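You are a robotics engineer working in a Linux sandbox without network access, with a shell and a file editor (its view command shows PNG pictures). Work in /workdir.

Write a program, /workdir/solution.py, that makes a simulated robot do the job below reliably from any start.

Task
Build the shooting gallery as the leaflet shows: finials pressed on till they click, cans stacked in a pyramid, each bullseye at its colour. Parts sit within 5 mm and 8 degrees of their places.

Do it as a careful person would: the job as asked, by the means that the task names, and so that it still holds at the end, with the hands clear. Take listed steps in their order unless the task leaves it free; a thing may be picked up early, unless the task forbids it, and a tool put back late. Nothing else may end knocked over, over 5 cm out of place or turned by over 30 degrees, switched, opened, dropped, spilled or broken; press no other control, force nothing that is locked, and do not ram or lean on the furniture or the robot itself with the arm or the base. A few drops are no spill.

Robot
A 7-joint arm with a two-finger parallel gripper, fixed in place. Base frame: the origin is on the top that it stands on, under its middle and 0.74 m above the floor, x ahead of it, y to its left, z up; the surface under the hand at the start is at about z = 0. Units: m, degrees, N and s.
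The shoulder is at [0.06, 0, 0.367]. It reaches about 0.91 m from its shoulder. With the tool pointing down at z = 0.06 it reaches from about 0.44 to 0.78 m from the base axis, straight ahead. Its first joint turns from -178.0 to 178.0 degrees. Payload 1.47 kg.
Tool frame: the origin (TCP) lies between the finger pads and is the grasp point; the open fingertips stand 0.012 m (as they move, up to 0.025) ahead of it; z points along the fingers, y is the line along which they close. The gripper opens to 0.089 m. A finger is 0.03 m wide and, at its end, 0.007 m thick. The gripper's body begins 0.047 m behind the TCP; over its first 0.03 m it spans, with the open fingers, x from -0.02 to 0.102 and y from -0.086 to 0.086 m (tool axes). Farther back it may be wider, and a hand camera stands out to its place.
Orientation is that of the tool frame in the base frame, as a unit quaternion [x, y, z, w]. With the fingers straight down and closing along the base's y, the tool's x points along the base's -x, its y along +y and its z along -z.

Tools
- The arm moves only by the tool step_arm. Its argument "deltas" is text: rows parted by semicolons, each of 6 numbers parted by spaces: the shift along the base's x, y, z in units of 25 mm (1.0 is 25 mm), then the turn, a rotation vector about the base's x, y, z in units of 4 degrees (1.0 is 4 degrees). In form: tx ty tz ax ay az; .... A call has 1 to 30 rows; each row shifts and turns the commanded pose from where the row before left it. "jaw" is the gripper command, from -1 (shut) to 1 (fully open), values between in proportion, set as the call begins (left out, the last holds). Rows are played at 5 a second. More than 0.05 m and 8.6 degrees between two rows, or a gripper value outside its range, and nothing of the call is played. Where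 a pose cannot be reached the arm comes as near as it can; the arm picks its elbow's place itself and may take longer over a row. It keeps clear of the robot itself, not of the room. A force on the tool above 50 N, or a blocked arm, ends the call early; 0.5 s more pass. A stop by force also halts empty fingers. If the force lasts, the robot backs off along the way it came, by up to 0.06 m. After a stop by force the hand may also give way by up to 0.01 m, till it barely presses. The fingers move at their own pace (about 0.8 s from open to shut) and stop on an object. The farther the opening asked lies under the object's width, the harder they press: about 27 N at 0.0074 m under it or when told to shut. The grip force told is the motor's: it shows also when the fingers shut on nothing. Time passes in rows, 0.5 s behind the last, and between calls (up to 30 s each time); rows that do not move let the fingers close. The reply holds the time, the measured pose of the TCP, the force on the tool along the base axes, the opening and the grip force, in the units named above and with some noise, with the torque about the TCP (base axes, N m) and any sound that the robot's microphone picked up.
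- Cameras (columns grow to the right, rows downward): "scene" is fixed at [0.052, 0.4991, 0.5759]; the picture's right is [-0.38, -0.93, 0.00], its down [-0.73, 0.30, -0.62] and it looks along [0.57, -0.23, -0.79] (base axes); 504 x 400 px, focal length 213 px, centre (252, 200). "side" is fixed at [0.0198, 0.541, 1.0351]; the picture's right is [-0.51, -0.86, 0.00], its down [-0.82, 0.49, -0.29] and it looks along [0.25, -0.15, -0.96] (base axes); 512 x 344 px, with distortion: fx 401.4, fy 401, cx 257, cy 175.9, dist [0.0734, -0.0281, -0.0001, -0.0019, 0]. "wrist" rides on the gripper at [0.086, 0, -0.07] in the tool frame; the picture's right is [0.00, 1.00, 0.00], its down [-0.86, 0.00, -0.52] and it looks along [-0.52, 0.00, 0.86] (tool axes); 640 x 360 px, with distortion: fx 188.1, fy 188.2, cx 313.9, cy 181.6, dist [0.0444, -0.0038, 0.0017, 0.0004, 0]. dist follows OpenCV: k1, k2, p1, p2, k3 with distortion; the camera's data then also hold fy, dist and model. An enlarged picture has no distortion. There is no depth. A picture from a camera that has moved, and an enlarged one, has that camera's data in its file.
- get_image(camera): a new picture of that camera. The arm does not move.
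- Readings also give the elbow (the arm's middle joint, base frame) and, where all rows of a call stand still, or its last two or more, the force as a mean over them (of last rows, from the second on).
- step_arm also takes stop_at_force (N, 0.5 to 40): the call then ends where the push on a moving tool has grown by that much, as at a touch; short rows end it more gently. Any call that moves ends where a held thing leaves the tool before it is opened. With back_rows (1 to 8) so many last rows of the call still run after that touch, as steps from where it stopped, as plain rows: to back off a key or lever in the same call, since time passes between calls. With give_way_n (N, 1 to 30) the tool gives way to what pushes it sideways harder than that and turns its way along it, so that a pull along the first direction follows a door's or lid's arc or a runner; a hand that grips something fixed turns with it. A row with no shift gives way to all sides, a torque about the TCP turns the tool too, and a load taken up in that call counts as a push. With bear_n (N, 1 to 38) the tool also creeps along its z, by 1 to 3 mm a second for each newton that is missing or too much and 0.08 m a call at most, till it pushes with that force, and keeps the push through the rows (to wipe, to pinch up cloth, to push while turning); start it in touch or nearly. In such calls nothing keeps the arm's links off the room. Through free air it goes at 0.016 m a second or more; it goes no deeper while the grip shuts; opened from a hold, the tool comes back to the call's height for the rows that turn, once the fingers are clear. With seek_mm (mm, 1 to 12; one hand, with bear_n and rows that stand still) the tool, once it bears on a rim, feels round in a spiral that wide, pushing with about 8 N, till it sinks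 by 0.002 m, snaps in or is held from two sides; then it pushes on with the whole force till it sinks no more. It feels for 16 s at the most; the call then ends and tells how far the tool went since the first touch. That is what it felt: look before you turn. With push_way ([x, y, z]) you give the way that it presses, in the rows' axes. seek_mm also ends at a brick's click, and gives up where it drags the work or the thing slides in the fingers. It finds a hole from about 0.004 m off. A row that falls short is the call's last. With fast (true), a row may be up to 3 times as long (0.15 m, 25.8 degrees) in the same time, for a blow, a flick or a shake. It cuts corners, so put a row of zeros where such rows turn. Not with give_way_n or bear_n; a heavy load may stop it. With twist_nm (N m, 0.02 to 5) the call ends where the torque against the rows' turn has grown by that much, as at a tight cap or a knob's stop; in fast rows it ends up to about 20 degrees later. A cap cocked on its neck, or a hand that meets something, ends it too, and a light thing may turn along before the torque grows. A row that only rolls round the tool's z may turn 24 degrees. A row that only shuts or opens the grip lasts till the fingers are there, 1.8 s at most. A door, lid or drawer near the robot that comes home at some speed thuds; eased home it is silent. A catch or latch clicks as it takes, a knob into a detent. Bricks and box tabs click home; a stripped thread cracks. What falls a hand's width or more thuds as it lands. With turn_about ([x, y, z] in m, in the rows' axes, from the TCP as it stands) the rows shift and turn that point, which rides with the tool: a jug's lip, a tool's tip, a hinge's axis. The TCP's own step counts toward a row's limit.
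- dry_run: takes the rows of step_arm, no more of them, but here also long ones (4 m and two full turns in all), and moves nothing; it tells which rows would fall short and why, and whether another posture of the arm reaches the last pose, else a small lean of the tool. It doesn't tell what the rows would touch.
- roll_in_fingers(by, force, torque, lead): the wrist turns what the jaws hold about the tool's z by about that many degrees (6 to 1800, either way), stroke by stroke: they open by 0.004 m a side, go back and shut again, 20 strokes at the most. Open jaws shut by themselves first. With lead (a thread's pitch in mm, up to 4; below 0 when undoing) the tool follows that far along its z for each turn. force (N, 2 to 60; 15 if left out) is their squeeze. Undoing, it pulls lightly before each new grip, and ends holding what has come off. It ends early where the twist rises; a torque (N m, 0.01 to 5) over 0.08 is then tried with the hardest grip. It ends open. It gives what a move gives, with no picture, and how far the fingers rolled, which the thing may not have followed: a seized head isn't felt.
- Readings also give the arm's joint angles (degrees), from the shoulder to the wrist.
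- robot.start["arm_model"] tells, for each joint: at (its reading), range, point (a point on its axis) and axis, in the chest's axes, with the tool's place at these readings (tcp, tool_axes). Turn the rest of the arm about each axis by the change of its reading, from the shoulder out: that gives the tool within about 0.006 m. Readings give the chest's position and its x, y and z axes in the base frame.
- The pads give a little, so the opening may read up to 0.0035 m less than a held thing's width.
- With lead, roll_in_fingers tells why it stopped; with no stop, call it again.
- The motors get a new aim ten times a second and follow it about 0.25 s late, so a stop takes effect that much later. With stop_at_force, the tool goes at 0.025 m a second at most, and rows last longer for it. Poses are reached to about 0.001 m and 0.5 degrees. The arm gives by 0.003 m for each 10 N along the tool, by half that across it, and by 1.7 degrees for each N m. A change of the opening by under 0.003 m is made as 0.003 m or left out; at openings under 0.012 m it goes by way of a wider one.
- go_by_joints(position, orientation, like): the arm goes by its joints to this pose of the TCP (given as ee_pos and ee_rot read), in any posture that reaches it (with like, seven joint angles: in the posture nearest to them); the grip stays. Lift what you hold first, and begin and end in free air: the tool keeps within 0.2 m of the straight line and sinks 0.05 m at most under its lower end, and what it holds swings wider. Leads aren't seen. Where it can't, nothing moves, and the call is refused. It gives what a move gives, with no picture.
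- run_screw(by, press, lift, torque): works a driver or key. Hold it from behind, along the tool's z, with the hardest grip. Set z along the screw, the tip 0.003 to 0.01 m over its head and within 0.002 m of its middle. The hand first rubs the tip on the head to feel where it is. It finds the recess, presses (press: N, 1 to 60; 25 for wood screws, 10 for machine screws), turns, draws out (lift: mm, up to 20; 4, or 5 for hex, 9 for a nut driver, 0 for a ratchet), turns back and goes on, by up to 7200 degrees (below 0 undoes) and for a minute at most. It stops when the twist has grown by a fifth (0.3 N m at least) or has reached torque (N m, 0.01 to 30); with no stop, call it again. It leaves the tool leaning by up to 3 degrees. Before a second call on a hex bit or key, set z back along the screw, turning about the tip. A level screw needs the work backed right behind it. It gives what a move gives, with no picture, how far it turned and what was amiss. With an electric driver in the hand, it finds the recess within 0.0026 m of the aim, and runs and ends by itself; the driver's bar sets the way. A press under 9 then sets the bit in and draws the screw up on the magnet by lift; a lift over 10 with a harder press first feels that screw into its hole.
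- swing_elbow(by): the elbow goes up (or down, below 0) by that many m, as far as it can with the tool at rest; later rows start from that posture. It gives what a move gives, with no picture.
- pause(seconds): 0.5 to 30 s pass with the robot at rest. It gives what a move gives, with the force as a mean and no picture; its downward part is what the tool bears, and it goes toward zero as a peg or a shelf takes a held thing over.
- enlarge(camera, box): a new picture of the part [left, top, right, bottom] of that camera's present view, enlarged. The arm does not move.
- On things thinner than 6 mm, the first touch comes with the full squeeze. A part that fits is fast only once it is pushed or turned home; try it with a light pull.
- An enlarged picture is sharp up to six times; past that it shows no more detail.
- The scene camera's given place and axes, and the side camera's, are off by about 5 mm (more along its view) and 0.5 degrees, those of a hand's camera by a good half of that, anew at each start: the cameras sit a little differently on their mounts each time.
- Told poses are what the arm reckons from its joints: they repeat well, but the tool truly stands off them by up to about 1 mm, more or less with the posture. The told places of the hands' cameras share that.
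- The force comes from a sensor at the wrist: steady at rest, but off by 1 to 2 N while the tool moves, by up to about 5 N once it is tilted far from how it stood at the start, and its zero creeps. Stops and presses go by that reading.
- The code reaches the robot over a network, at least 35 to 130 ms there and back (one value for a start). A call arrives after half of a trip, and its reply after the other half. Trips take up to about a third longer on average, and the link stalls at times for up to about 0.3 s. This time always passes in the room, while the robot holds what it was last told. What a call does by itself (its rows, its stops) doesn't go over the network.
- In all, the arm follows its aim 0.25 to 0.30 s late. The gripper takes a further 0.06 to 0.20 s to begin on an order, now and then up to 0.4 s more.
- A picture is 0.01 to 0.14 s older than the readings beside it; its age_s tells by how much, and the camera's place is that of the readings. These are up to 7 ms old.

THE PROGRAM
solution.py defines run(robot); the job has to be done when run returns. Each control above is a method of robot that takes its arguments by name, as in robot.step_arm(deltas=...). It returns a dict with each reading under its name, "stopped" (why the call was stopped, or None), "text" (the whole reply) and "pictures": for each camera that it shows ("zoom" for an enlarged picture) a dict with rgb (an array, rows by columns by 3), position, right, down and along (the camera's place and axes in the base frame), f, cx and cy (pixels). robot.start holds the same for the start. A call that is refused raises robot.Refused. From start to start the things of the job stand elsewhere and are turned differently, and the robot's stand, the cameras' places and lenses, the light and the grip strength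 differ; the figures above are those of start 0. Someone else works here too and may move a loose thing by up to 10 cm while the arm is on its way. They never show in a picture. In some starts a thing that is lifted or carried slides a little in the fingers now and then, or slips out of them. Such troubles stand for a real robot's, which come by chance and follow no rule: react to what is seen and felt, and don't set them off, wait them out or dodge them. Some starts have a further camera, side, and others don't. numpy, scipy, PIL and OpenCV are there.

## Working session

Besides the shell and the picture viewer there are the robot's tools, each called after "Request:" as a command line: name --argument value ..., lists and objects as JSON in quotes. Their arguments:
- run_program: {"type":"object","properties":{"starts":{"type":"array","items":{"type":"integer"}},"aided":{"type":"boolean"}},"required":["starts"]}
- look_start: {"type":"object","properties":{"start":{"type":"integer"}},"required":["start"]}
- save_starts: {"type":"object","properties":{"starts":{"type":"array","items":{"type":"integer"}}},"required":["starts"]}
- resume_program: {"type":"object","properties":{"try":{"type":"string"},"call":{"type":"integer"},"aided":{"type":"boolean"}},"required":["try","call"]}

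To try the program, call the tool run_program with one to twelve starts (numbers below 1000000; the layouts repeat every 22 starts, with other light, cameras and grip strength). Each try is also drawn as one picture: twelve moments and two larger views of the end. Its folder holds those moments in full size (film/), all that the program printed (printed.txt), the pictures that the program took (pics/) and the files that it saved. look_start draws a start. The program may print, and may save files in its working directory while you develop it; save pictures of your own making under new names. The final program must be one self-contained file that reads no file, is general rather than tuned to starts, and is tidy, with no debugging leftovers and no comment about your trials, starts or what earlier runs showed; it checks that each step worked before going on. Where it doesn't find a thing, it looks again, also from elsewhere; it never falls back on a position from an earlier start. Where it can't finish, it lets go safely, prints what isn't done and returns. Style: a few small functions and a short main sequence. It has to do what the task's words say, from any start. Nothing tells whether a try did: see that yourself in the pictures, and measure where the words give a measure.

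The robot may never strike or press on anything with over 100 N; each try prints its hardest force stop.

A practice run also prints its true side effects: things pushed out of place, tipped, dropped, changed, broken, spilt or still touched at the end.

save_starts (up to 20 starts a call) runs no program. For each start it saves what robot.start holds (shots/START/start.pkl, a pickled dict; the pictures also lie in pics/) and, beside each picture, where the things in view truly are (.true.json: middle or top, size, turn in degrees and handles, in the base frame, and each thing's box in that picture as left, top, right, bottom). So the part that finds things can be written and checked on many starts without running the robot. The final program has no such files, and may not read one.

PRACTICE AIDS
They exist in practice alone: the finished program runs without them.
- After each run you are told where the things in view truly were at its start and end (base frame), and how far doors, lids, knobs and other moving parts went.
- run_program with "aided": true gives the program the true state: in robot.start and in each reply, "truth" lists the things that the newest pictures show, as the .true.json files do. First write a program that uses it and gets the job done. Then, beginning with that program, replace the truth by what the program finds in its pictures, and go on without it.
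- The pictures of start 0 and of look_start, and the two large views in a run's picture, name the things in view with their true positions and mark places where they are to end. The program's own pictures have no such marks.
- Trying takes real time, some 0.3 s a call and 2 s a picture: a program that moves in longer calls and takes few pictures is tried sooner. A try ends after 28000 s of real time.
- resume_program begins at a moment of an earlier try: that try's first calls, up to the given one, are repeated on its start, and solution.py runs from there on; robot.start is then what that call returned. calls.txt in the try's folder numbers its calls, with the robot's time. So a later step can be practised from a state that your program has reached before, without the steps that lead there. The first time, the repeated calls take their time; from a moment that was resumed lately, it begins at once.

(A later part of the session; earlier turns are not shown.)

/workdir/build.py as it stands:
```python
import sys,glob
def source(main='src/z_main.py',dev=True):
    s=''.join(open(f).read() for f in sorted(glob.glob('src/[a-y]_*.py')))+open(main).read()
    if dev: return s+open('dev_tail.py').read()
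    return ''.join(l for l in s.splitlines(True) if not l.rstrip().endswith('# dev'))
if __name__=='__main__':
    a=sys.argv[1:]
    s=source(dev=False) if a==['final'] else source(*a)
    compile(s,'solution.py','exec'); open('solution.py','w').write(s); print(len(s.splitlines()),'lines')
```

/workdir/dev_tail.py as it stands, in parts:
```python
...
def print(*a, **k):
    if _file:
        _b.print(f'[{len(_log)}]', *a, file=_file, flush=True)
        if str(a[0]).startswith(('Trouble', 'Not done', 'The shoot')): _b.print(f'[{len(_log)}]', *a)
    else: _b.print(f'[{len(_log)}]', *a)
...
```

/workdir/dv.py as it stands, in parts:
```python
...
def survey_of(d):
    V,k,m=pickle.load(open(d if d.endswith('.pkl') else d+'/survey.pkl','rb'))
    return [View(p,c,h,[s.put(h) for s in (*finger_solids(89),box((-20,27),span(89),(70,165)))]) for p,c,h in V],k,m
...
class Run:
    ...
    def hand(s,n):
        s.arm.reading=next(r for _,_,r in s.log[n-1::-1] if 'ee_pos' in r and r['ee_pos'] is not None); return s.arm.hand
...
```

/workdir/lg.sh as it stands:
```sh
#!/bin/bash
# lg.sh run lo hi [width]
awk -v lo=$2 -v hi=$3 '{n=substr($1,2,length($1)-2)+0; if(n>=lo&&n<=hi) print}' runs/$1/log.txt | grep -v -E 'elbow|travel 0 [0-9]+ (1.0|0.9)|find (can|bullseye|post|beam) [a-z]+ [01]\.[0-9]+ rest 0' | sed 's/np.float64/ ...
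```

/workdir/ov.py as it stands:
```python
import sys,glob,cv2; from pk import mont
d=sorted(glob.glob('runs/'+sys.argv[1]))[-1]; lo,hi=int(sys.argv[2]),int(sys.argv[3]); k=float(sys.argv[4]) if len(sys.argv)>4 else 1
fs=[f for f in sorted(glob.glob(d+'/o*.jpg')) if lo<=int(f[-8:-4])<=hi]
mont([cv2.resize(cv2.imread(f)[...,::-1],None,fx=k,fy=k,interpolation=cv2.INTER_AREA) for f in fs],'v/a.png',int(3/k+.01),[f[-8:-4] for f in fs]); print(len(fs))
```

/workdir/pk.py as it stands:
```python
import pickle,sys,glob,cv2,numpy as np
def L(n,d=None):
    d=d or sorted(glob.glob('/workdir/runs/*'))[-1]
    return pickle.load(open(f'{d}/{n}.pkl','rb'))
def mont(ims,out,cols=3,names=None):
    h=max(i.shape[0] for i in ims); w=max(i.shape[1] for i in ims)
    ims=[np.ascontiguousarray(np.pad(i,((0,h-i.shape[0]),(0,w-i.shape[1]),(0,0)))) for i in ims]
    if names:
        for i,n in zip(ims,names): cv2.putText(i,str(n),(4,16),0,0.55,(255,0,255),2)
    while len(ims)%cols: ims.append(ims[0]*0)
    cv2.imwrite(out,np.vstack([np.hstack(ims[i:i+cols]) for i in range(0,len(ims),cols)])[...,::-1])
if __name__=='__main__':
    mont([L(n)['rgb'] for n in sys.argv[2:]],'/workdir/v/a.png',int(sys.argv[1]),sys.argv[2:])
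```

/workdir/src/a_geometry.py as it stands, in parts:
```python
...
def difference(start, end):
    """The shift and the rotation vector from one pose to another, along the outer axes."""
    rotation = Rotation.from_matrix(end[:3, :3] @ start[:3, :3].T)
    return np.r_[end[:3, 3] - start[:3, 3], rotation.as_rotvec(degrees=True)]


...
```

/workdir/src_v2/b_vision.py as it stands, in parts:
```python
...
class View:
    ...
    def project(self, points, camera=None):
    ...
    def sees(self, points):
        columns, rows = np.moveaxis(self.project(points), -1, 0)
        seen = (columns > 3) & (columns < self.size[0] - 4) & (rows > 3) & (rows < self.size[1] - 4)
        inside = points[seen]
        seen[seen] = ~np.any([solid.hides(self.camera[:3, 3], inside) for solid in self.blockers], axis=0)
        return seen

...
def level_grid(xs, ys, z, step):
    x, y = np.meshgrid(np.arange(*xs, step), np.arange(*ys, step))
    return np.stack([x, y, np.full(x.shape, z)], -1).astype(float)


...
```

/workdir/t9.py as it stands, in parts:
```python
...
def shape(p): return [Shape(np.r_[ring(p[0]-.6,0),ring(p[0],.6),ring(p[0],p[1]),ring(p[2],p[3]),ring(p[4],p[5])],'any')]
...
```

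```bash
cd /workdir; python3 - <<'E'
import cv2,glob,numpy as np
ims=[]
for s in (24,27,26,28):
    f=sorted(glob.glob(f'runs/020_start{s}/pics/*wrist*.png')+glob.glob(f'runs/020_start{s}/pics/*zoom*.png'))
    im=cv2.imread(f'runs/020_start{s}/film.png'); print(im.shape, f[-1])
    ims.append(im)
cv2.imwrite('v/a.png',ims[0])
E
./lg.sh 020_start28 185 275
```

```text
(1000, 1280, 3) runs/020_start24/pics/696_zoom.png
(1000, 1280, 3) runs/020_start27/pics/825_zoom.png
(1000, 1280, 3) runs/020_start26/pics/700_zoom.png
(1000, 1280, 3) runs/020_start28/pics/745_zoom.png
[187] closed 5.9 [ 0.87 -0.26 -0.34] [-0.2, 0.1, 0.2] [-0.02, -0.03, 0.02] 27.2
[188] lifted 5.9 [0.0, 0.0, -0.1] [-0.01, -0.02, 0.02]
[192] in hand [-0.13 0.01 -0.36 0. -0.02 0.03] [0.91, 0.9, 0.91]
[196] lined up [-0.67 -0.37 0.44 -0.11 -0.13 0.24]
[197] lowered [ 0.48 -0.3 -0.22 0.12 0.33 -0.21] [0.1, -0.2, 1.1] [-0.01, -0.04, 0.02] 5.9 True
[203] sight slat [-0. 0.21 -0.13 1.81 -0.08 0.02] 0.98 [] 0
[203] RESULT slat blue [-0. 0.21 -0.13 1.81 -0.08 0.02]
[203] plan beam red rest 0 cost 2.4 grip [ 70. -0. 3.7 -7.9 0. 179.8] pick [334. -47. 4.] yaw 90 tilt 5 roll 0 49 seat
[209] sight beam [-0.28 0.91 -0.09 0. 0. 0.4 ] 0.95 [] 0
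[212] Trouble with the red beam: the fingers did not get round it
[253] find finial white 0.91 rest 0 [-244. 88. -0. -0. 0. 0.] 1:0.63 1:0.61 1:0.58 rivals 2
[253] find finial white 0.82 rest 0 [281. 158. 0. -0. 0. -0.] 1:0.69 1:0.69 1:0.61 rivals 5
```

View /workdir/v/a.png

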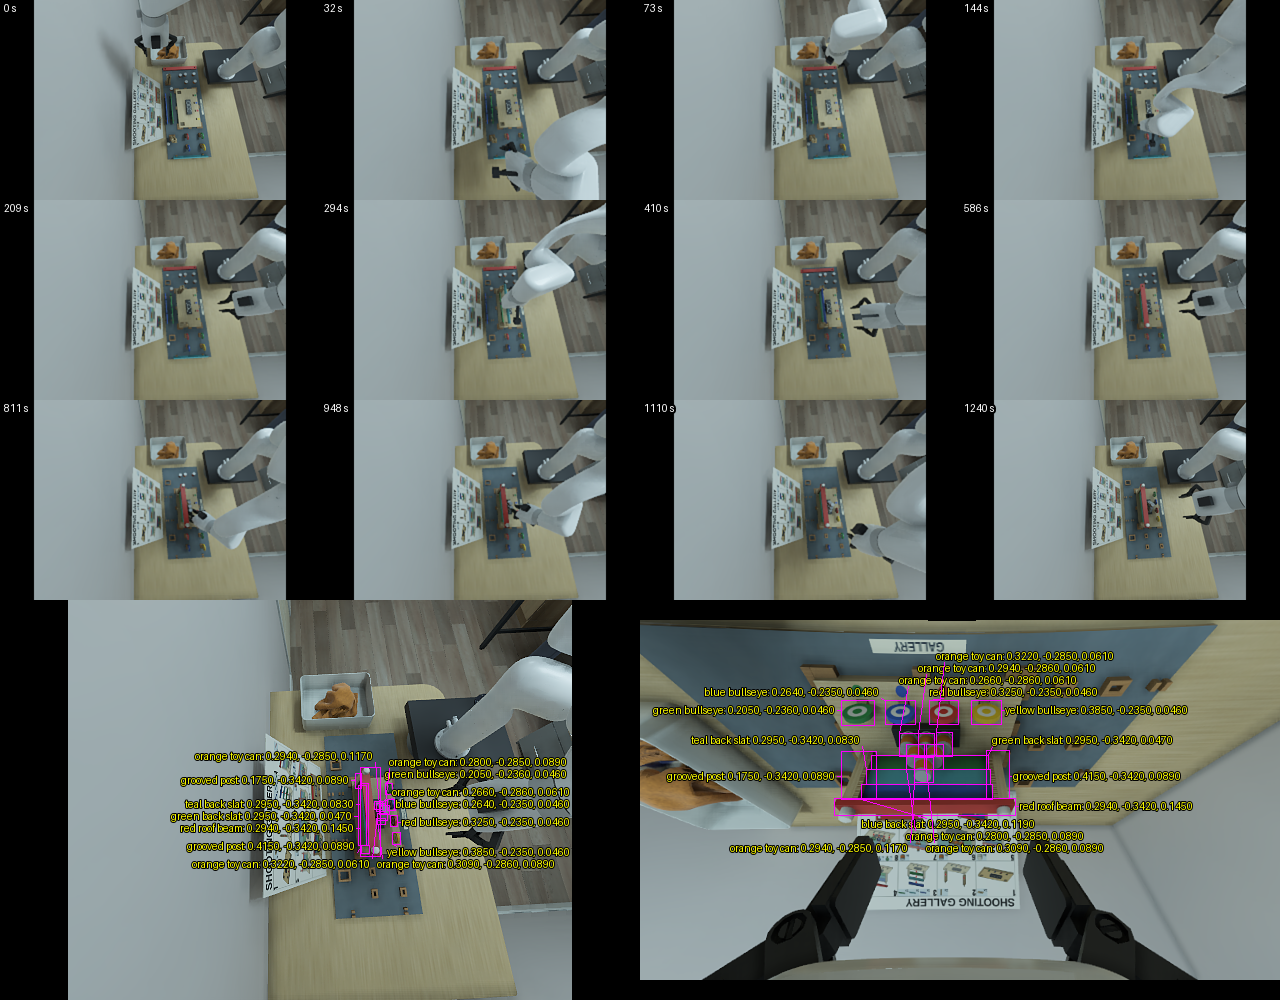

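```bash
cd /workdir; awk '{n=substr($1,2,length($1)-2)+0; if(n>=203&&n<=275) print}' runs/020_start28/log.txt | grep -v -E "elbow|find (can|bull)|travel 0 0 1.0" | cut -c1-200; python3 - <<'E'
from dv import *
r=Run('runs/020_start28')
for n in range(208,215):
    name,kw,rep=r.log[n-1]
    print(n,name,{k:(v if k!='deltas' else len(v.split(';'))) for k,v in kw.items()},difference(np.eye(4),r.hand(n)).round(1),rep.get('wrist_force'),rep.get('opening'),rep.get('stopped'))
E
```

```text
[203] sight slat [-0.    0.21 -0.13  1.81 -0.08  0.02] 0.98 [] 0
[203] RESULT slat blue [-0.    0.21 -0.13  1.81 -0.08  0.02]
[203] plan beam red rest 0 cost 2.4 grip [ 70.   -0.    3.7  -7.9   0.  179.8] pick [334. -47.   4.] yaw 90 tilt 5 roll 0 49 seat
[209] sight beam [-0.28  0.91 -0.09  0.    0.    0.4 ] 0.95 [] 0
[212] Trouble with the red beam: the fingers did not get round it
[253] find beam red 0.59 rest 0 [334.  23.   0.   0.  -0.  90.]  rivals 0
[253] find finial white 0.91 rest 0 [-244.   88.   -0.   -0.    0.    0.] 1:0.63 1:0.61 1:0.58 rivals 2
[253] find finial white 0.82 rest 0 [281. 158.   0.  -0.   0.  -0.] 1:0.69 1:0.69 1:0.61 rivals 5
208 enlarge {'camera': 'wrist', 'box': [167, 6, 456, 169]} [333.3 -46.7  39.9  -4.2   4.   89.8] None None None
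209 enlarge {'camera': 'wrist', 'box': [217, 153, 406, 259]} [333.3 -46.7  39.9  -4.2   4.   89.8] None None None
210 dry_run {'deltas': 1} [333.3 -46.7  39.9  -4.2   4.   89.8] None None None
211 step_arm {'deltas': 2} [334.7 -46.6  33.8  -3.7   3.8  89.7] [0.0, -0.1, 0.0] 0.0395 None
212 step_arm {'deltas': 7, 'stop_at_force': 6} [335.  -46.1  13.6  -3.9   4.1  89.9] [0.0, -0.1, -0.1] 0.0395 stopped in row 6: the force on the tool changed by as much as was asked; the commanded pose now lies on the row's line, as far along as the tool got
213 step_arm {'deltas': 6, 'stop_at_force': 15} [335.1 -45.7  63.4  -3.9   4.1  89.9] [-0.2, -0.1, 0.0] 0.0395 None
214 step_arm {'deltas': 20} [ 24.1 -54.2 211.4   5.9  -6.   90.1] [0.1, 0.0, 0.3] 0.0395 None
```

```bash
cd /workdir; awk '{n=substr($1,2,length($1)-2)+0; if(n>=276&&n<=320) print}' runs/020_start28/log.txt | grep -v -E "elbow|find (can|bull)|travel 0 0 1.0" | cut -c1-200; grep "find beam" runs/020_*/log.txt | cut -c1-120; python3 ov.py '020_start28' 205 210 ; python3 - <<'E'
from dv import *
r=Run('runs/020_start28')
print(r.log[211][2]['text']); print(r.log[210][2]['joint angles'])
E
```

```text
[286] find beam red 0.59 rest 0 [334.  23.   0.   0.  -0.  90.]  rivals 0
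[300] inspect bullseye blue -274 37 0:0.66 0:0.65 0:0.58 0:0.58
[300] find finial white 0.91 rest 0 [-244.   88.   -0.   -0.    0.    0.] 1:0.63 1:0.62 1:0.62 rivals 2
[300] find finial white 0.82 rest 0 [281. 158.   0.  -0.   0.  -0.] 1:0.69 1:0.58 1:0.57 rivals 5
[300] plan beam red rest 0 cost 2.6 grip [ 70.   -0.    2.3   0.    0.  180. ] pick [335. -47.   3.] yaw 90 tilt 0 roll 0 30 seat
[306] sight beam [ 0.49  0.75  0.08  0.    0.   -0.03] 0.96 [] 0
[313] closed 28.0 [-0.1  -0.28  0.37] [-0.5, -0.5, 1.4] [-0.19, -0.1, 0.0] 27.7
[314] lifted 28.0 [-0.3, -0.6, -0.4] [0.11, -0.05, 0.02]
[318] in hand [ 0.16  0.1  -0.24 -0.    0.16 -0.02] [0.94, 0.95, 0.91]
runs/020_start22/log.txt:[50] find beam red 0.88 rest 0 [335.  24.   0.   0.  -0.  90.]  rivals 0
runs/020_start23/log.txt:[52] find beam red 0.87 rest 0 [335.  27.  -0.  -0.   0.  90.]  rivals 0
runs/020_start23/log.txt:[248] find beam red 0.86 rest 0 [311.   8.   1.   0.   0.  91.]  rivals 0
runs/020_start24/log.txt:[55] find beam red 0.92 rest 0 [335.  26.   0.  -0.   0.  90.]  rivals 0
runs/020_start24/log.txt:[254] find beam red 0.92 rest 0 [316.  49.   1.   0.   0.  90.]  rivals 0
runs/020_start25/log.txt:[49] find beam red 0.90 rest 0 [335.  26.  -0.  -0.   0.  90.]  rivals 0
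runs/020_start26/log.txt:[52] find beam red 0.86 rest 0 [335.  26.  -0.  -0.  -0.  90.]  rivals 0
runs/020_start27/log.txt:[60] find beam red 0.89 rest 0 [335.  27.  -0.  -0.  -0.  90.]  rivals 0
runs/020_start27/log.txt:[95] find beam red 0.89 rest 0 [335.  27.  -0.  -0.  -0.  90.]  rivals 0
runs/020_start28/log.txt:[52] find beam red 0.78 rest 0 [335.  23.   1.   0.  -0.  90.]  rivals 0
runs/020_start28/log.txt:[253] find beam red 0.59 rest 0 [334.  23.   0.   0.  -0.  90.]  rivals 0
runs/020_start28/log.txt:[286] find beam red 0.59 rest 0 [334.  23.   0.   0.  -0.  90.]  rivals 0
runs/020_start29/log.txt:[69] find beam red 0.87 rest 0 [335.  26.  -0.  -0.   0.  90.]  rivals 0
2
t: 383.6
ee_pos: [0.0594, -0.2447, 0.0487]
ee_rot: [0.707, -0.706, -0.031, -0.032]
wrist_force: [0.0, -0.1, -0.1]
torque: [0.0, 0.0, 0.01]
opening: 0.0395
finger_force: 0.1
joint angles: [-95.1, 11.8, 2.7, 167.8, -7.3, 5.5, 4.8]
elbow: [0.0529, -0.1112, 0.6429]
joints allow a turn about the tool's z of: [220.0, -220.0]
chest position: [-0.0002, 0.0002, 0.3669]
chest axes: [[1.0, 0.0, 0.0], [0.0, 1.0, 0.0], [0.0, 0.0, 1.0]]
stopped in row 6: the force on the tool changed by as much as was asked; the commanded pose now lies on the row's line, as far along as the tool got
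[-97.9, 5.0, 6.8, 169.3, -3.1, 10.5, 1.9]
```

View /workdir/v/a.png

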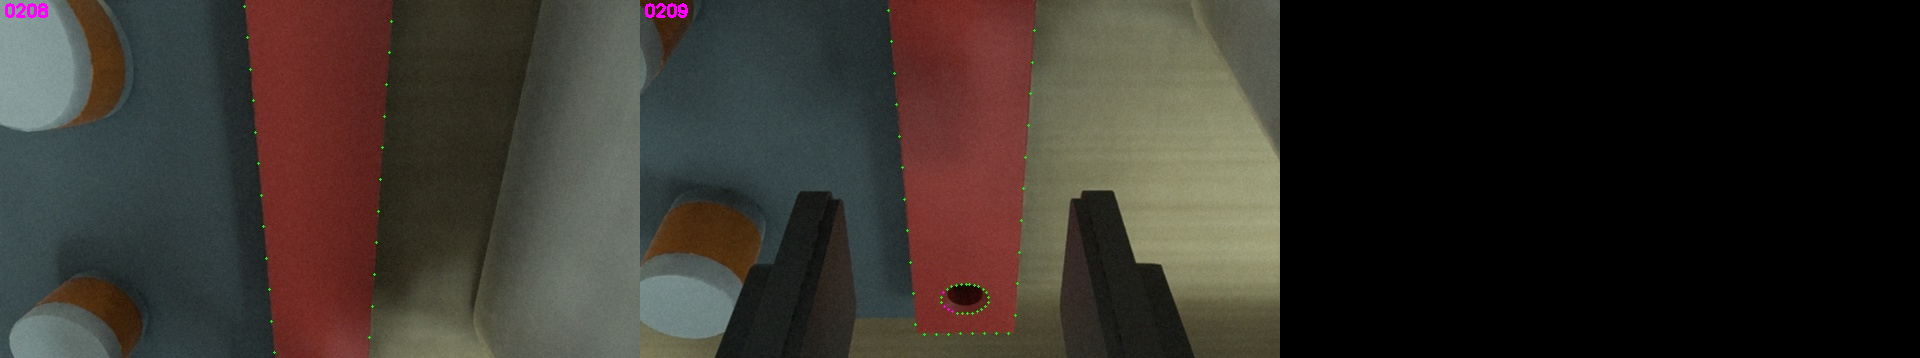

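```bash
cd /workdir; cat > t.py <<'E'
from dv import *
ims=[]
for d in sorted(glob.glob('runs/020_*')):
    V,k,m=survey_of(d); grid=level_grid((300,520),(-120,330),68,1.0)
    acc=np.zeros(grid.shape); w=np.zeros(grid.shape[:2])
    for v in V:
        px=v.project(grid).astype(np.float32); ok=v.sees(grid); dd=v.camera[:3,3]-grid
        q=ok*(dd[...,2]/norm(dd,axis=-1))**6*v.picture['f']
        im=cv2.remap(v.picture['rgb'],px[...,0],px[...,1],cv2.INTER_LINEAR); b=q>w; acc[b]=im[b]; w[b]=q[b]
    im=acc.astype(np.uint8); cv2.rectangle(im,(82,89),(320,400),(255,0,255),1); ims.append(np.ascontiguousarray(im[::-1]))
mont(ims,'v/a.png',8,range(22,30))
E
python3 t.py
```

```text
(no output)
```

View /workdir/v/a.png

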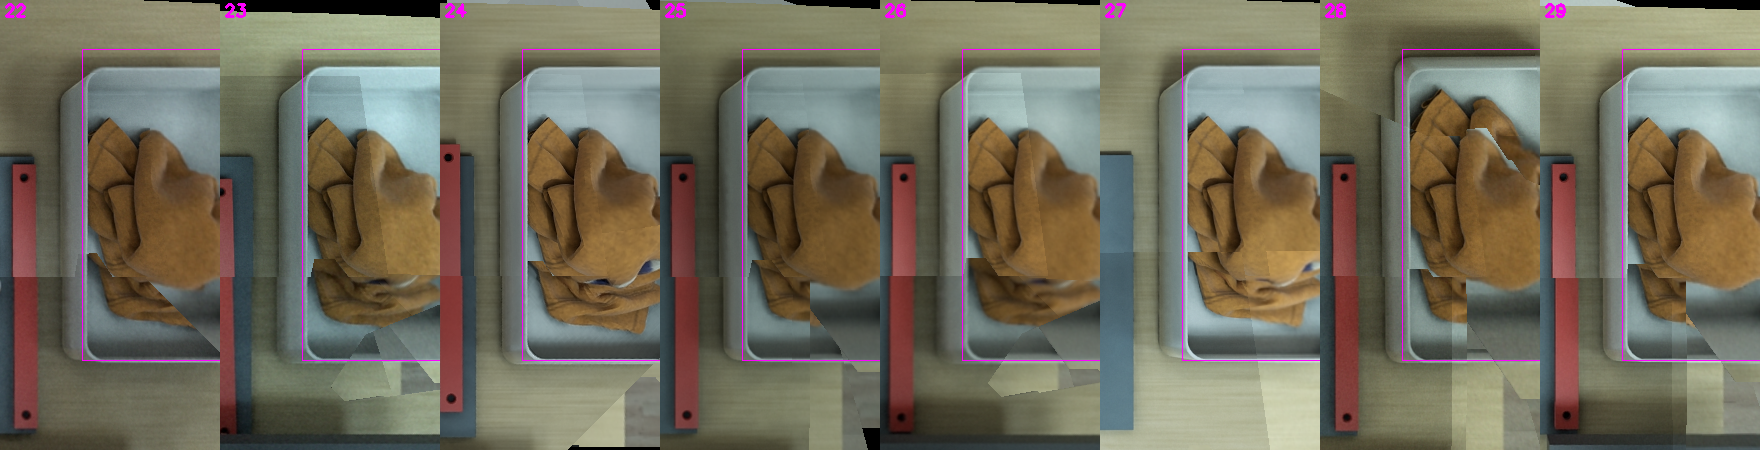

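Request:
run_program --starts '[30,31,32,33,34,35,36,37]'

```text
start 30: the program ran to its end; ended at 3011 s after 1618 calls; force stops 0; side effects: gal knob1 on the floor; picture: runs/021_start30/film.png
truly, at the start (base frame, m): grooved post middle [0.727, 0.129, 0.086], turned -135.0 degrees; grooved post middle [0.43, -0.168, 0.086], turned 45.0 degrees; green back slat middle [0.569, -0.011, 0.029], turned -135.0 degrees; teal back slat middle [0.738, 0.295, 0.029], turned -45.0 degrees; blue back slat middle [0.597, -0.039, 0.029], turned -135.0 degrees; red roof beam middle [0.264, -0.179, 0.017], turned -45.0 degrees; yellow bullseye middle [0.632, 0.316, 0.043], turned -135.0 degrees; red bullseye middle [0.651, 0.194, 0.043], turned -135.0 degrees; blue bullseye middle [0.702, 0.245, 0.043], turned -135.0 degrees; green bullseye middle [0.581, 0.265, 0.043], turned -135.0 degrees; orange toy can middle [0.455, -0.115, 0.025], turned 148.0 degrees; orange toy can middle [0.354, -0.106, 0.025], turned -58.0 degrees; orange toy can middle [0.325, -0.031, 0.025], turned 42.0 degrees; orange toy can middle [0.301, -0.132, 0.025], turned -131.0 degrees; orange toy can middle [0.283, -0.011, 0.025], turned -135.0 degrees; orange toy can middle [0.236, -0.058, 0.025], turned -135.0 degrees
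truly, at the end (base frame, m): grooved post middle [0.606, 0.122, 0.089], turned -135.0 degrees; grooved post middle [0.436, -0.048, 0.089], turned 45.0 degrees; green back slat middle [0.52, 0.037, 0.047], turned -135.0 degrees; teal back slat middle [0.52, 0.037, 0.083], turned 45.0 degrees; blue back slat middle [0.52, 0.037, 0.119], turned -135.0 degrees; red roof beam middle [0.522, 0.037, 0.145], turned 45.0 degrees; yellow bullseye middle [0.632, 0.316, 0.043], turned -135.0 degrees; red bullseye middle [0.651, 0.194, 0.043], turned -135.0 degrees; blue bullseye middle [0.702, 0.245, 0.043], turned -135.0 degrees; green bullseye middle [0.581, 0.265, 0.043], turned -135.0 degrees; orange toy can middle [0.455, -0.115, 0.025], turned 148.0 degrees; orange toy can middle [0.354, -0.106, 0.025], turned -58.0 degrees; orange toy can middle [0.325, -0.031, 0.025], turned 42.0 degrees; orange toy can middle [0.301, -0.132, 0.025], turned -131.0 degrees; orange toy can middle [0.283, -0.011, 0.025], turned -135.0 degrees; orange toy can middle [0.236, -0.058, 0.025], turned -135.0 degrees
[231] Trouble with the blue slat: it does not go in
[401] Trouble with the white finial: the arm was stopped in row 11: the held thing left the tool
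[575] Trouble with the white finial: the arm was stopped in row 7: the held thing left the tool
[712] Trouble with the white finial: none was found
[847] Trouble with the white finial: none was found
[978] Trouble with the white finial: none was found
[1096] Trouble with the white finial: none was found
[1217] Trouble with the white finial: none was found
[1355] Trouble with the white finial: none was found
[1495] Trouble with the white finial: none was found
[1617] Trouble with the white finial: none was found
[1618] Not done: white finial, orange can, orange can, orange can, orange can, orange can, orange can, yellow bullseye, red bullseye, blue bullseye, green bullseye
calls 1618 pictures 587 real s 2147

start 31: the program ran to its end; ended at 1250 s after 673 calls; force stops 0; side effects: none; picture: runs/021_start31/film.png
truly, at the start (base frame, m): grooved post middle [0.366, 0.232, 0.086], turned -45.0 degrees; grooved post middle [0.663, -0.065, 0.086], turned 135.0 degrees; green back slat middle [0.506, 0.074, 0.029], turned -45.0 degrees; teal back slat middle [0.2, 0.243, 0.029], turned 45.0 degrees; blue back slat middle [0.534, 0.103, 0.029], turned -45.0 degrees; red roof beam middle [0.674, -0.231, 0.017], turned 45.0 degrees; yellow bullseye middle [0.179, 0.136, 0.043], turned -45.0 degrees; red bullseye middle [0.301, 0.156, 0.043], turned -45.0 degrees; blue bullseye middle [0.25, 0.207, 0.043], turned -45.0 degrees; green bullseye middle [0.23, 0.086, 0.043], turned -45.0 degrees; orange toy can middle [0.615, -0.117, 0.025], turned -101.0 degrees; orange toy can middle [0.65, -0.175, 0.025], turned -82.0 degrees; orange toy can middle [0.556, -0.163, 0.025], turned -45.0 degrees; orange toy can middle [0.602, -0.209, 0.025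], turned -45.0 degrees; orange toy can middle [0.506, -0.212, 0.025], turned -45.0 degrees; orange toy can middle [0.553, -0.259, 0.025], turned -45.0 degrees
truly, at the end (base frame, m): grooved post middle [0.372, 0.111, 0.089], turned -45.0 degrees; grooved post middle [0.543, -0.059, 0.089], turned 135.0 degrees; green back slat middle [0.458, 0.027, 0.047], turned -45.0 degrees; teal back slat middle [0.457, 0.027, 0.083], turned -45.0 degrees; blue back slat middle [0.459, 0.026, 0.119], turned -45.0 degrees; red roof beam middle [0.458, 0.026, 0.145], turned -45.0 degrees; yellow bullseye middle [0.319, 0.015, 0.046], turned 135.0 degrees; red bullseye middle [0.361, -0.028, 0.046], turned -45.0 degrees; blue bullseye middle [0.404, -0.07, 0.046], turned 135.0 degrees; green bullseye middle [0.446, -0.113, 0.046], turned -46.0 degrees; orange toy can middle [0.438, -0.033, 0.061], turned -102.0 degrees; orange toy can middle [0.418, -0.013, 0.117], turned -21.0 degrees; orange toy can middle [0.397, 0.008, 0.061], turned 15.0 degrees; orange toy can middle [0.408, -0.003, 0.089], turned 26.0 degrees; orange toy can middle [0.418, -0.013, 0.061], turned -15.0 degrees; orange toy can middle [0.428, -0.023, 0.089], turned -24.0 degrees
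[673] The shooting gallery is built.
calls 673 pictures 102 real s 728

start 32: the program ran to its end; ended at 1111 s after 577 calls; force stops 0; side effects: none; picture: runs/021_start32/film.png
truly, at the start (base frame, m): grooved post middle [0.555, -0.423, 0.086], turned -180.0 degrees; grooved post middle [0.135, -0.423, 0.086], turned 0.0 degrees; green back slat middle [0.345, -0.41, 0.029], turned -180.0 degrees; teal back slat middle [0.68, -0.313, 0.029], turned -90.0 degrees; blue back slat middle [0.345, -0.45, 0.029], turned -180.0 degrees; red roof beam middle [0.01, -0.313, 0.017], turned -90.0 degrees; yellow bullseye middle [0.62, -0.223, 0.043], turned -180.0 degrees; red bullseye middle [0.548, -0.323, 0.043], turned -180.0 degrees; blue bullseye middle [0.62, -0.323, 0.043], turned -180.0 degrees; green bullseye middle [0.548, -0.223, 0.043], turned -180.0 degrees; orange toy can middle [0.143, -0.335, 0.025], turned 102.0 degrees; orange toy can middle [0.076, -0.348, 0.025], turned -180.0 degrees; orange toy can middle [0.142, -0.278, 0.025], turned -180.0 degrees; orange toy can middle [0.084, -0.286, 0.025], turned -130.0 degrees; orange toy can middle [0.142, -0.208, 0.025], turned -180.0 degrees; orange toy can middle [0.076, -0.208, 0.025], turned -180.0 degrees
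truly, at the end (base frame, m): grooved post middle [0.465, -0.342, 0.089], turned -180.0 degrees; grooved post middle [0.225, -0.342, 0.089], turned 0.0 degrees; green back slat middle [0.346, -0.342, 0.047], turned -180.0 degrees; teal back slat middle [0.345, -0.342, 0.083], turned 0.0 degrees; blue back slat middle [0.345, -0.342, 0.119], turned -180.0 degrees; red roof beam middle [0.344, -0.342, 0.145], turned 0.0 degrees; yellow bullseye middle [0.435, -0.236, 0.046], turned -180.0 degrees; red bullseye middle [0.375, -0.236, 0.046], turned -180.0 degrees; blue bullseye middle [0.315, -0.236, 0.046], turned 0.0 degrees; green bullseye middle [0.255, -0.236, 0.046], turned -180.0 degrees; orange toy can middle [0.346, -0.286, 0.061], turned -118.0 degrees; orange toy can middle [0.36, -0.287, 0.089], turned -60.0 degrees; orange toy can middle [0.316, -0.287, 0.061], turned -110.0 degrees; orange toy can middle [0.331, -0.286, 0.089], turned -71.0 degrees; orange toy can middle [0.374, -0.286, 0.061], turned -50.0 degrees; orange toy can middle [0.346, -0.286, 0.117], turned -179.0 degrees
[577] The shooting gallery is built.
calls 577 pictures 98 real s 628

start 33: the program ran to its end; ended at 1098 s after 570 calls; force stops 0; side effects: none; picture: runs/021_start33/film.png
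truly, at the start (base frame, m): grooved post middle [0.423, 0.605, 0.086], turned -90.0 degrees; grooved post middle [0.423, 0.185, 0.086], turned 90.0 degrees; green back slat middle [0.41, 0.395, 0.029], turned -90.0 degrees; teal back slat middle [0.313, 0.73, 0.029], turned 0.0 degrees; blue back slat middle [0.45, 0.395, 0.029], turned -90.0 degrees; red roof beam middle [0.313, 0.06, 0.017], turned 0.0 degrees; yellow bullseye middle [0.223, 0.67, 0.043], turned -90.0 degrees; red bullseye middle [0.323, 0.598, 0.043], turned -90.0 degrees; blue bullseye middle [0.323, 0.67, 0.043], turned -90.0 degrees; green bullseye middle [0.223, 0.598, 0.043], turned -90.0 degrees; orange toy can middle [0.368, 0.199, 0.025], turned -94.0 degrees; orange toy can middle [0.32, 0.165, 0.025], turned 46.0 degrees; orange toy can middle [0.275, 0.213, 0.025], turned -141.0 degrees; orange toy can middle [0.293, 0.104, 0.025], turned 72.0 degrees; orange toy can middle [0.208, 0.192, 0.025], turned -90.0 degrees; orange toy can middle [0.208, 0.126, 0.025], turned -90.0 degrees
truly, at the end (base frame, m): grooved post middle [0.342, 0.515, 0.089], turned -90.0 degrees; grooved post middle [0.342, 0.275, 0.089], turned 90.0 degrees; green back slat middle [0.342, 0.395, 0.047], turned -90.0 degrees; teal back slat middle [0.342, 0.394, 0.083], turned 90.0 degrees; blue back slat middle [0.342, 0.394, 0.119], turned -90.0 degrees; red roof beam middle [0.343, 0.396, 0.145], turned 90.0 degrees; yellow bullseye middle [0.223, 0.67, 0.043], turned -90.0 degrees; red bullseye middle [0.323, 0.598, 0.043], turned -90.0 degrees; blue bullseye middle [0.323, 0.67, 0.043], turned -90.0 degrees; green bullseye middle [0.223, 0.598, 0.043], turned -90.0 degrees; orange toy can middle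 [0.368, 0.199, 0.025], turned -94.0 degrees; orange toy can middle [0.32, 0.165, 0.025], turned 46.0 degrees; orange toy can middle [0.275, 0.213, 0.025], turned -141.0 degrees; orange toy can middle [0.293, 0.104, 0.025], turned 72.0 degrees; orange toy can middle [0.208, 0.192, 0.025], turned -90.0 degrees; orange toy can middle [0.208, 0.126, 0.025], turned -90.0 degrees
[263] Trouble with the white finial: there is no way to grip it
[302] Trouble with the white finial: there is no way to grip it
[339] Trouble with the white finial: there is no way to grip it
[378] Trouble with the white finial: there is no way to grip it
[415] Trouble with the white finial: there is no way to grip it
[455] Trouble with the white finial: there is no way to grip it
[492] Trouble with the white finial: there is no way to grip it
[532] Trouble with the white finial: there is no way to grip it
[569] Trouble with the white finial: there is no way to grip it
[570] Not done: white finial, orange can, orange can, orange can, orange can, orange can, orange can, yellow bullseye, red bullseye, blue bullseye, green bullseye
calls 570 pictures 182 real s 887

start 34: the program ran to its end; ended at 1589 s after 825 calls; force stops 0; side effects: none; picture: runs/021_start34/film.png
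truly, at the start (base frame, m): grooved post middle [0.366, 0.232, 0.086], turned -45.0 degrees; grooved post middle [0.663, -0.065, 0.086], turned 135.0 degrees; green back slat middle [0.506, 0.074, 0.029], turned -45.0 degrees; teal back slat middle [0.2, 0.243, 0.029], turned 45.0 degrees; blue back slat middle [0.534, 0.103, 0.029], turned -45.0 degrees; red roof beam middle [0.674, -0.231, 0.017], turned 45.0 degrees; yellow bullseye middle [0.179, 0.136, 0.043], turned -45.0 degrees; red bullseye middle [0.301, 0.156, 0.043], turned -45.0 degrees; blue bullseye middle [0.25, 0.207, 0.043], turned -45.0 degrees; green bullseye middle [0.23, 0.086, 0.043], turned -45.0 degrees; orange toy can middle [0.605, -0.113, 0.025], turned -45.0 degrees; orange toy can middle [0.652, -0.16, 0.025], turned -45.0 degrees; orange toy can middle [0.556, -0.163, 0.025], turned -45.0 degrees; orange toy can middle [0.602, -0.209, 0.025], turned -45.0 degrees; orange toy can middle [0.506, -0.212, 0.025], turned -45.0 degrees; orange toy can middle [0.553, -0.259, 0.025], turned -45.0 degrees
truly, at the end (base frame, m): grooved post middle [0.373, 0.111, 0.089], turned -45.0 degrees; grooved post middle [0.543, -0.059, 0.089], turned 135.0 degrees; green back slat middle [0.458, 0.027, 0.047], turned -45.0 degrees; teal back slat middle [0.458, 0.027, 0.083], turned -45.0 degrees; blue back slat middle [0.458, 0.027, 0.119], turned -45.0 degrees; red roof beam middle [0.459, 0.026, 0.145], turned -45.0 degrees; yellow bullseye middle [0.319, 0.014, 0.046], turned 135.0 degrees; red bullseye middle [0.362, -0.028, 0.046], turned -45.0 degrees; blue bullseye middle [0.404, -0.07, 0.046], turned 135.0 degrees; green bullseye middle [0.447, -0.113, 0.046], turned -44.0 degrees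; orange toy can middle [0.418, -0.013, 0.061], turned -24.0 degrees; orange toy can middle [0.429, -0.023, 0.089], turned -16.0 degrees; orange toy can middle [0.398, 0.007, 0.061], turned 25.0 degrees; orange toy can middle [0.408, -0.003, 0.089], turned 25.0 degrees; orange toy can middle [0.439, -0.034, 0.061], turned -154.0 degrees; orange toy can middle [0.418, -0.014, 0.117], turned 41.0 degrees
[552] Trouble with the orange can: the arm was stopped in row 12: the held thing left the tool
[825] The shooting gallery is built.
calls 825 pictures 168 real s 887

start 35: the program ran to its end; ended at 1893 s after 941 calls; force stops 0; side effects: none; picture: runs/021_start35/film.png
truly, at the start (base frame, m): grooved post middle [0.555, -0.423, 0.086], turned -180.0 degrees; grooved post middle [0.135, -0.423, 0.086], turned 0.0 degrees; green back slat middle [0.345, -0.41, 0.029], turned -180.0 degrees; teal back slat middle [0.68, -0.313, 0.029], turned -90.0 degrees; blue back slat middle [0.345, -0.45, 0.029], turned -180.0 degrees; red roof beam middle [0.01, -0.313, 0.017], turned -90.0 degrees; yellow bullseye middle [0.62, -0.223, 0.043], turned -180.0 degrees; red bullseye middle [0.548, -0.323, 0.043], turned -180.0 degrees; blue bullseye middle [0.62, -0.323, 0.043], turned -180.0 degrees; green bullseye middle [0.548, -0.223, 0.043], turned -180.0 degrees; orange toy can middle [0.142, -0.348, 0.025], turned -180.0 degrees; orange toy can middle [0.056, -0.323, 0.025], turned -67.0 degrees; orange toy can middle [0.156, -0.253, 0.025], turned -54.0 degrees; orange toy can middle [0.076, -0.278, 0.025], turned -180.0 degrees; orange toy can middle [0.142, -0.208, 0.025], turned -180.0 degrees; orange toy can middle [0.076, -0.208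, 0.025], turned -180.0 degrees
truly, at the end (base frame, m): grooved post middle [0.465, -0.342, 0.089], turned -180.0 degrees; grooved post middle [0.225, -0.342, 0.089], turned 0.0 degrees; green back slat middle [0.345, -0.342, 0.047], turned 180.0 degrees; teal back slat middle [0.345, -0.342, 0.083], turned 0.0 degrees; blue back slat middle [0.345, -0.342, 0.119], turned -180.0 degrees; red roof beam middle [0.345, -0.343, 0.145], turned 0.0 degrees; yellow bullseye middle [0.435, -0.236, 0.046], turned -180.0 degrees; red bullseye middle [0.375, -0.236, 0.046], turned -180.0 degrees; blue bullseye middle [0.315, -0.236, 0.046], turned 0.0 degrees; green bullseye middle [0.255, -0.236, 0.046], turned -180.0 degrees; orange toy can middle [0.344, -0.287, 0.061], turned -46.0 degrees; orange toy can middle [0.36, -0.286, 0.089], turned 63.0 degrees; orange toy can middle [0.316, -0.287, 0.061], turned 128.0 degrees; orange toy can middle [0.33, -0.286, 0.089], turned -110.0 degrees; orange toy can middle [0.374, -0.286, 0.061], turned -49.0 degrees; orange toy can middle [0.346, -0.286, 0.117], turned 110.0 degrees
[260] Trouble with the white finial: it is not where it should be
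[340] Trouble with the white finial: the arm was stopped in row 5: the held thing left the tool
[635] Trouble with the orange can: the arm was stopped in row 19: the held thing left the tool
[941] The shooting gallery is built.
calls 941 pictures 201 real s 1100

start 36: the program ran to its end; ended at 8 s after 12 calls; force stops 0; side effects: none; picture: runs/021_start36/film.png
truly, at the start (base frame, m): grooved post middle [0.555, -0.423, 0.086], turned -180.0 degrees; grooved post middle [0.135, -0.423, 0.086], turned 0.0 degrees; green back slat middle [0.345, -0.41, 0.029], turned 180.0 degrees; teal back slat middle [0.68, -0.313, 0.029], turned -90.0 degrees; blue back slat middle [0.345, -0.45, 0.029], turned 180.0 degrees; red roof beam middle [0.01, -0.313, 0.017], turned -90.0 degrees; yellow bullseye middle [0.62, -0.223, 0.043], turned 180.0 degrees; red bullseye middle [0.548, -0.323, 0.043], turned 180.0 degrees; blue bullseye middle [0.62, -0.323, 0.043], turned 180.0 degrees; green bullseye middle [0.548, -0.223, 0.043], turned 180.0 degrees; orange toy can middle [0.142, -0.348, 0.025], turned 180.0 degrees; orange toy can middle [0.088, -0.378, 0.025], turned 170.0 degrees; orange toy can middle [0.142, -0.278, 0.025], turned 180.0 degrees; orange toy can middle [0.053, -0.289, 0.025], turned 99.0 degrees; orange toy can middle [0.142, -0.208, 0.025], turned 180.0 degrees; orange toy can middle [0.076, -0.208, 0.025], turned 180.0 degrees
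truly, at the end (base frame, m): grooved post middle [0.555, -0.423, 0.086], turned -180.0 degrees; grooved post middle [0.135, -0.423, 0.086], turned 0.0 degrees; green back slat middle [0.345, -0.41, 0.029], turned 180.0 degrees; teal back slat middle [0.68, -0.313, 0.029], turned -90.0 degrees; blue back slat middle [0.345, -0.45, 0.029], turned 180.0 degrees; red roof beam middle [0.01, -0.313, 0.017], turned -90.0 degrees; yellow bullseye middle [0.62, -0.223, 0.043], turned 180.0 degrees; red bullseye middle [0.548, -0.323, 0.043], turned 180.0 degrees; blue bullseye middle [0.62, -0.323, 0.043], turned 180.0 degrees; green bullseye middle [0.548, -0.223, 0.043], turned 180.0 degrees; orange toy can middle [0.142, -0.348, 0.025], turned 180.0 degrees; orange toy can middle [0.088, -0.378, 0.025], turned 170.0 degrees; orange toy can middle [0.142, -0.278, 0.025], turned 180.0 degrees; orange toy can middle [0.053, -0.289, 0.025], turned 99.0 degrees; orange toy can middle [0.142, -0.208, 0.025], turned 180.0 degrees; orange toy can middle [0.076, -0.208, 0.025], turned 180.0 degrees
calls 12 pictures 6 real s 10

start 37: the program ran to its end; ended at 1198 s after 653 calls; force stops 0; side effects: none; picture: runs/021_start37/film.png
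truly, at the start (base frame, m): grooved post middle [0.605, -0.373, 0.086], turned -180.0 degrees; grooved post middle [0.185, -0.373, 0.086], turned 0.0 degrees; green back slat middle [0.395, -0.36, 0.029], turned 180.0 degrees; teal back slat middle [0.73, -0.263, 0.029], turned -90.0 degrees; blue back slat middle [0.395, -0.4, 0.029], turned 180.0 degrees; red roof beam middle [0.06, -0.263, 0.017], turned -90.0 degrees; yellow bullseye middle [0.67, -0.173, 0.043], turned 180.0 degrees; red bullseye middle [0.598, -0.273, 0.043], turned 180.0 degrees; blue bullseye middle [0.67, -0.273, 0.043], turned 180.0 degrees; green bullseye middle [0.598, -0.173, 0.043], turned 180.0 degrees; orange toy can middle [0.192, -0.298, 0.025], turned 180.0 degrees; orange toy can middle [0.142, -0.305, 0.025], turned 88.0 degrees; orange toy can middle [0.192, -0.228, 0.025], turned 180.0 degrees; orange toy can middle [0.126, -0.228, 0.025], turned 180.0 degrees; orange toy can middle [0.192, -0.158, 0.025], turned 180.0 degrees; orange toy can middle [0.126, -0.158, 0.025], turned 180.0 degrees
truly, at the end (base frame, m): grooved post middle [0.515, -0.292, 0.089], turned -180.0 degrees; grooved post middle [0.275, -0.292, 0.089], turned 0.0 degrees; green back slat middle [0.396, -0.292, 0.047], turned -180.0 degrees; teal back slat middle [0.395, -0.292, 0.083], turned 0.0 degrees; blue back slat middle [0.396, -0.292, 0.119], turned -180.0 degrees; red roof beam middle [0.396, -0.292, 0.145], turned 0.0 degrees; yellow bullseye middle [0.485, -0.186, 0.046], turned -180.0 degrees; red bullseye middle [0.425, -0.186, 0.046], turned 179.0 degrees; blue bullseye middle [0.365, -0.186, 0.046], turned 180.0 degrees; green bullseye middle [0.305, -0.186, 0.046], turned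 180.0 degrees; orange toy can middle [0.394, -0.237, 0.061], turned 19.0 degrees; orange toy can middle [0.38, -0.237, 0.089], turned 78.0 degrees; orange toy can middle [0.366, -0.237, 0.061], turned -19.0 degrees; orange toy can middle [0.41, -0.236, 0.089], turned -70.0 degrees; orange toy can middle [0.424, -0.236, 0.061], turned -170.0 degrees; orange toy can middle [0.396, -0.236, 0.117], turned 168.0 degrees
[462] Trouble with the orange can: it is not where it should be
[653] The shooting gallery is built.
calls 653 pictures 120 real s 680
```

```bash
cd /workdir; cat runs/021_start36/log.txt; ls runs/021_start36/pics; python3 - <<'E'
from pk import *
fs=sorted(glob.glob('runs/021_start36/pics/*.png'))
ims=[cv2.imread(f)[...,::-1] for f in fs if '000_' not in f]
mont(ims,'v/a.png',3,[f.split('/')[-1] for f in fs if '000_' not in f])
E
grep -h "board " runs/02[01]*/log.txt | cut -c1-150
```

```text
[2]   ! step_arm {'out of reach, approached as far as the arm can': 'row 6 (row 6: joint 7 at its end (1 is at the shoulder); short by 0.00'}
[3] elbow [ -47.  115.  112.  127.  -83.  141. -176.] [ -68.  118.  141.  127.  -85.  145. -175.] 3.3
[4] board scene [   3. -114.    0.    0.    0.   -6.] [   7.32 -112.53   -2.46   -0.     -0.     -6.35] 0.13714285714285715
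[6]   ! step_arm {'out of reach, approached as far as the arm can': 'row 1 (row 1: joint 2, 7 at its end (1 is at the shoulder); short by 0'}
[7] elbow [ -43.  118.  116.  127.  -85.  145. -175.] [ -69.  117.  140.  127.  -84.  144. -175.] 5.8
[8] board side [  -9. -102.    0.    0.    0.   -6.] [  -4.35 -100.17   -4.1    -0.     -0.     -7.02] 0.16
[10]   ! step_arm {'out of reach, approached as far as the arm can': 'row 1 (row 1: joint 2, 7 at its end (1 is at the shoulder); short by 0'}
[11] elbow [ -43.  118.  116.  127.  -85.  145. -176.] [ -68.  118.  141.  127.  -85.  145. -176.] 8.4
[12] board wrist [ 3. -6.  0.  0.  0. -4.] [ 0.46 -7.16 -1.87  0.    0.   -4.94] 0.125
[12] Nothing was built: the base board was not found
000_scene.json
000_scene.png
000_side.json
000_side.png
000_wrist.json
000_wrist.png
001_scene.json
001_scene.png
004_wrist.json
004_wrist.png
005_side.json
005_side.png
009_wrist.json
009_wrist.png
010_wrist.json
010_wrist.png
013_wrist.json
013_wrist.png
[3] board scene [9. 6. 0. 0. 0. 0.] [ 8.72  6.52 -5.11 -0.    0.    0.24] 0.8791208791208791
[3] board scene [12. 21.  0.  0.  0.  0.] [ 9.75 21.42  8.39 -0.   -0.   -0.14] 0.9086021505376344
[3] board scene [12. 12.  0.  0.  0.  0.] [10.6  12.47  2.74  0.    0.    0.06] 0.9621621621621622
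[3] board scene [21.  9.  0.  0.  0.  0.] [19.28 10.34  2.15  0.   -0.   -0.01] 0.8594594594594595
[3] board scene [-21.  45.   0.   0.   0. 180.] [-19.36  43.26   3.39  -0.    -0.   179.79] 0.8197674418604651
[5] board scene [9. 3. 0. 0. 0. 0.] [11.44  3.    4.68 -0.   -0.   -0.5 ] 0.8983957219251337
[4] board scene [  3. -12.   0.   0.   0.   0.] [ 1.   -8.38  8.1  -0.    0.    0.14] 0.8823529411764706
[5] board scene [ 12. -24.   0.   0.   0.  -6.] [ 11.91 -21.35   2.78   0.    -0.    -9.39] 0.9333333333333333
[4] board scene [6. 0. 0. 0. 0. 0.] [ 3.08 -0.18 -2.22  0.    0.    0.07] 0.9395604395604396
[6] board scene [  3. -33.   0.   0.   0.  -6.] [  5.36 -30.65   4.86  -0.    -0.    -6.36] 0.945054945054945
[3] board scene [12. -3.  0.  0.  0.  0.] [11.98 -3.37  0.27 -0.    0.    0.13] 0.8415300546448088
[3] board scene [ 9. -6.  0.  0.  0.  0.] [ 7.96 -4.52  6.22 -0.    0.   -0.14] 0.918918918918919
[5] board scene [-21.  21.   0.   0.   0. 180.] [-22.64  19.69   3.16   0.    -0.   179.64] 0.8936170212765957
[3] board scene [ -9.  36.   0.   0.   0. 180.] [ -8.97  34.07  -0.6    0.    -0.   179.89] 0.9367816091954023
[4] board scene [   3. -114.    0.    0.    0.   -6.] [   7.32 -112.53   -2.46   -0.     -0.     -6.35] 0.13714285714285715
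[8] board side [  -9. -102.    0.    0.    0.   -6.] [  -4.35 -100.17   -4.1    -0.     -0.     -7.02] 0.16
[12] board wrist [ 3. -6.  0.  0.  0. -4.] [ 0.46 -7.16 -1.87  0.    0.   -4.94] 0.125
[12] Nothing was built: the base board was not found
[3] board scene [0. 3. 0. 0. 0. 0.] [-1.2   5.12  1.5   0.    0.   -0.03] 0.8858695652173914
```

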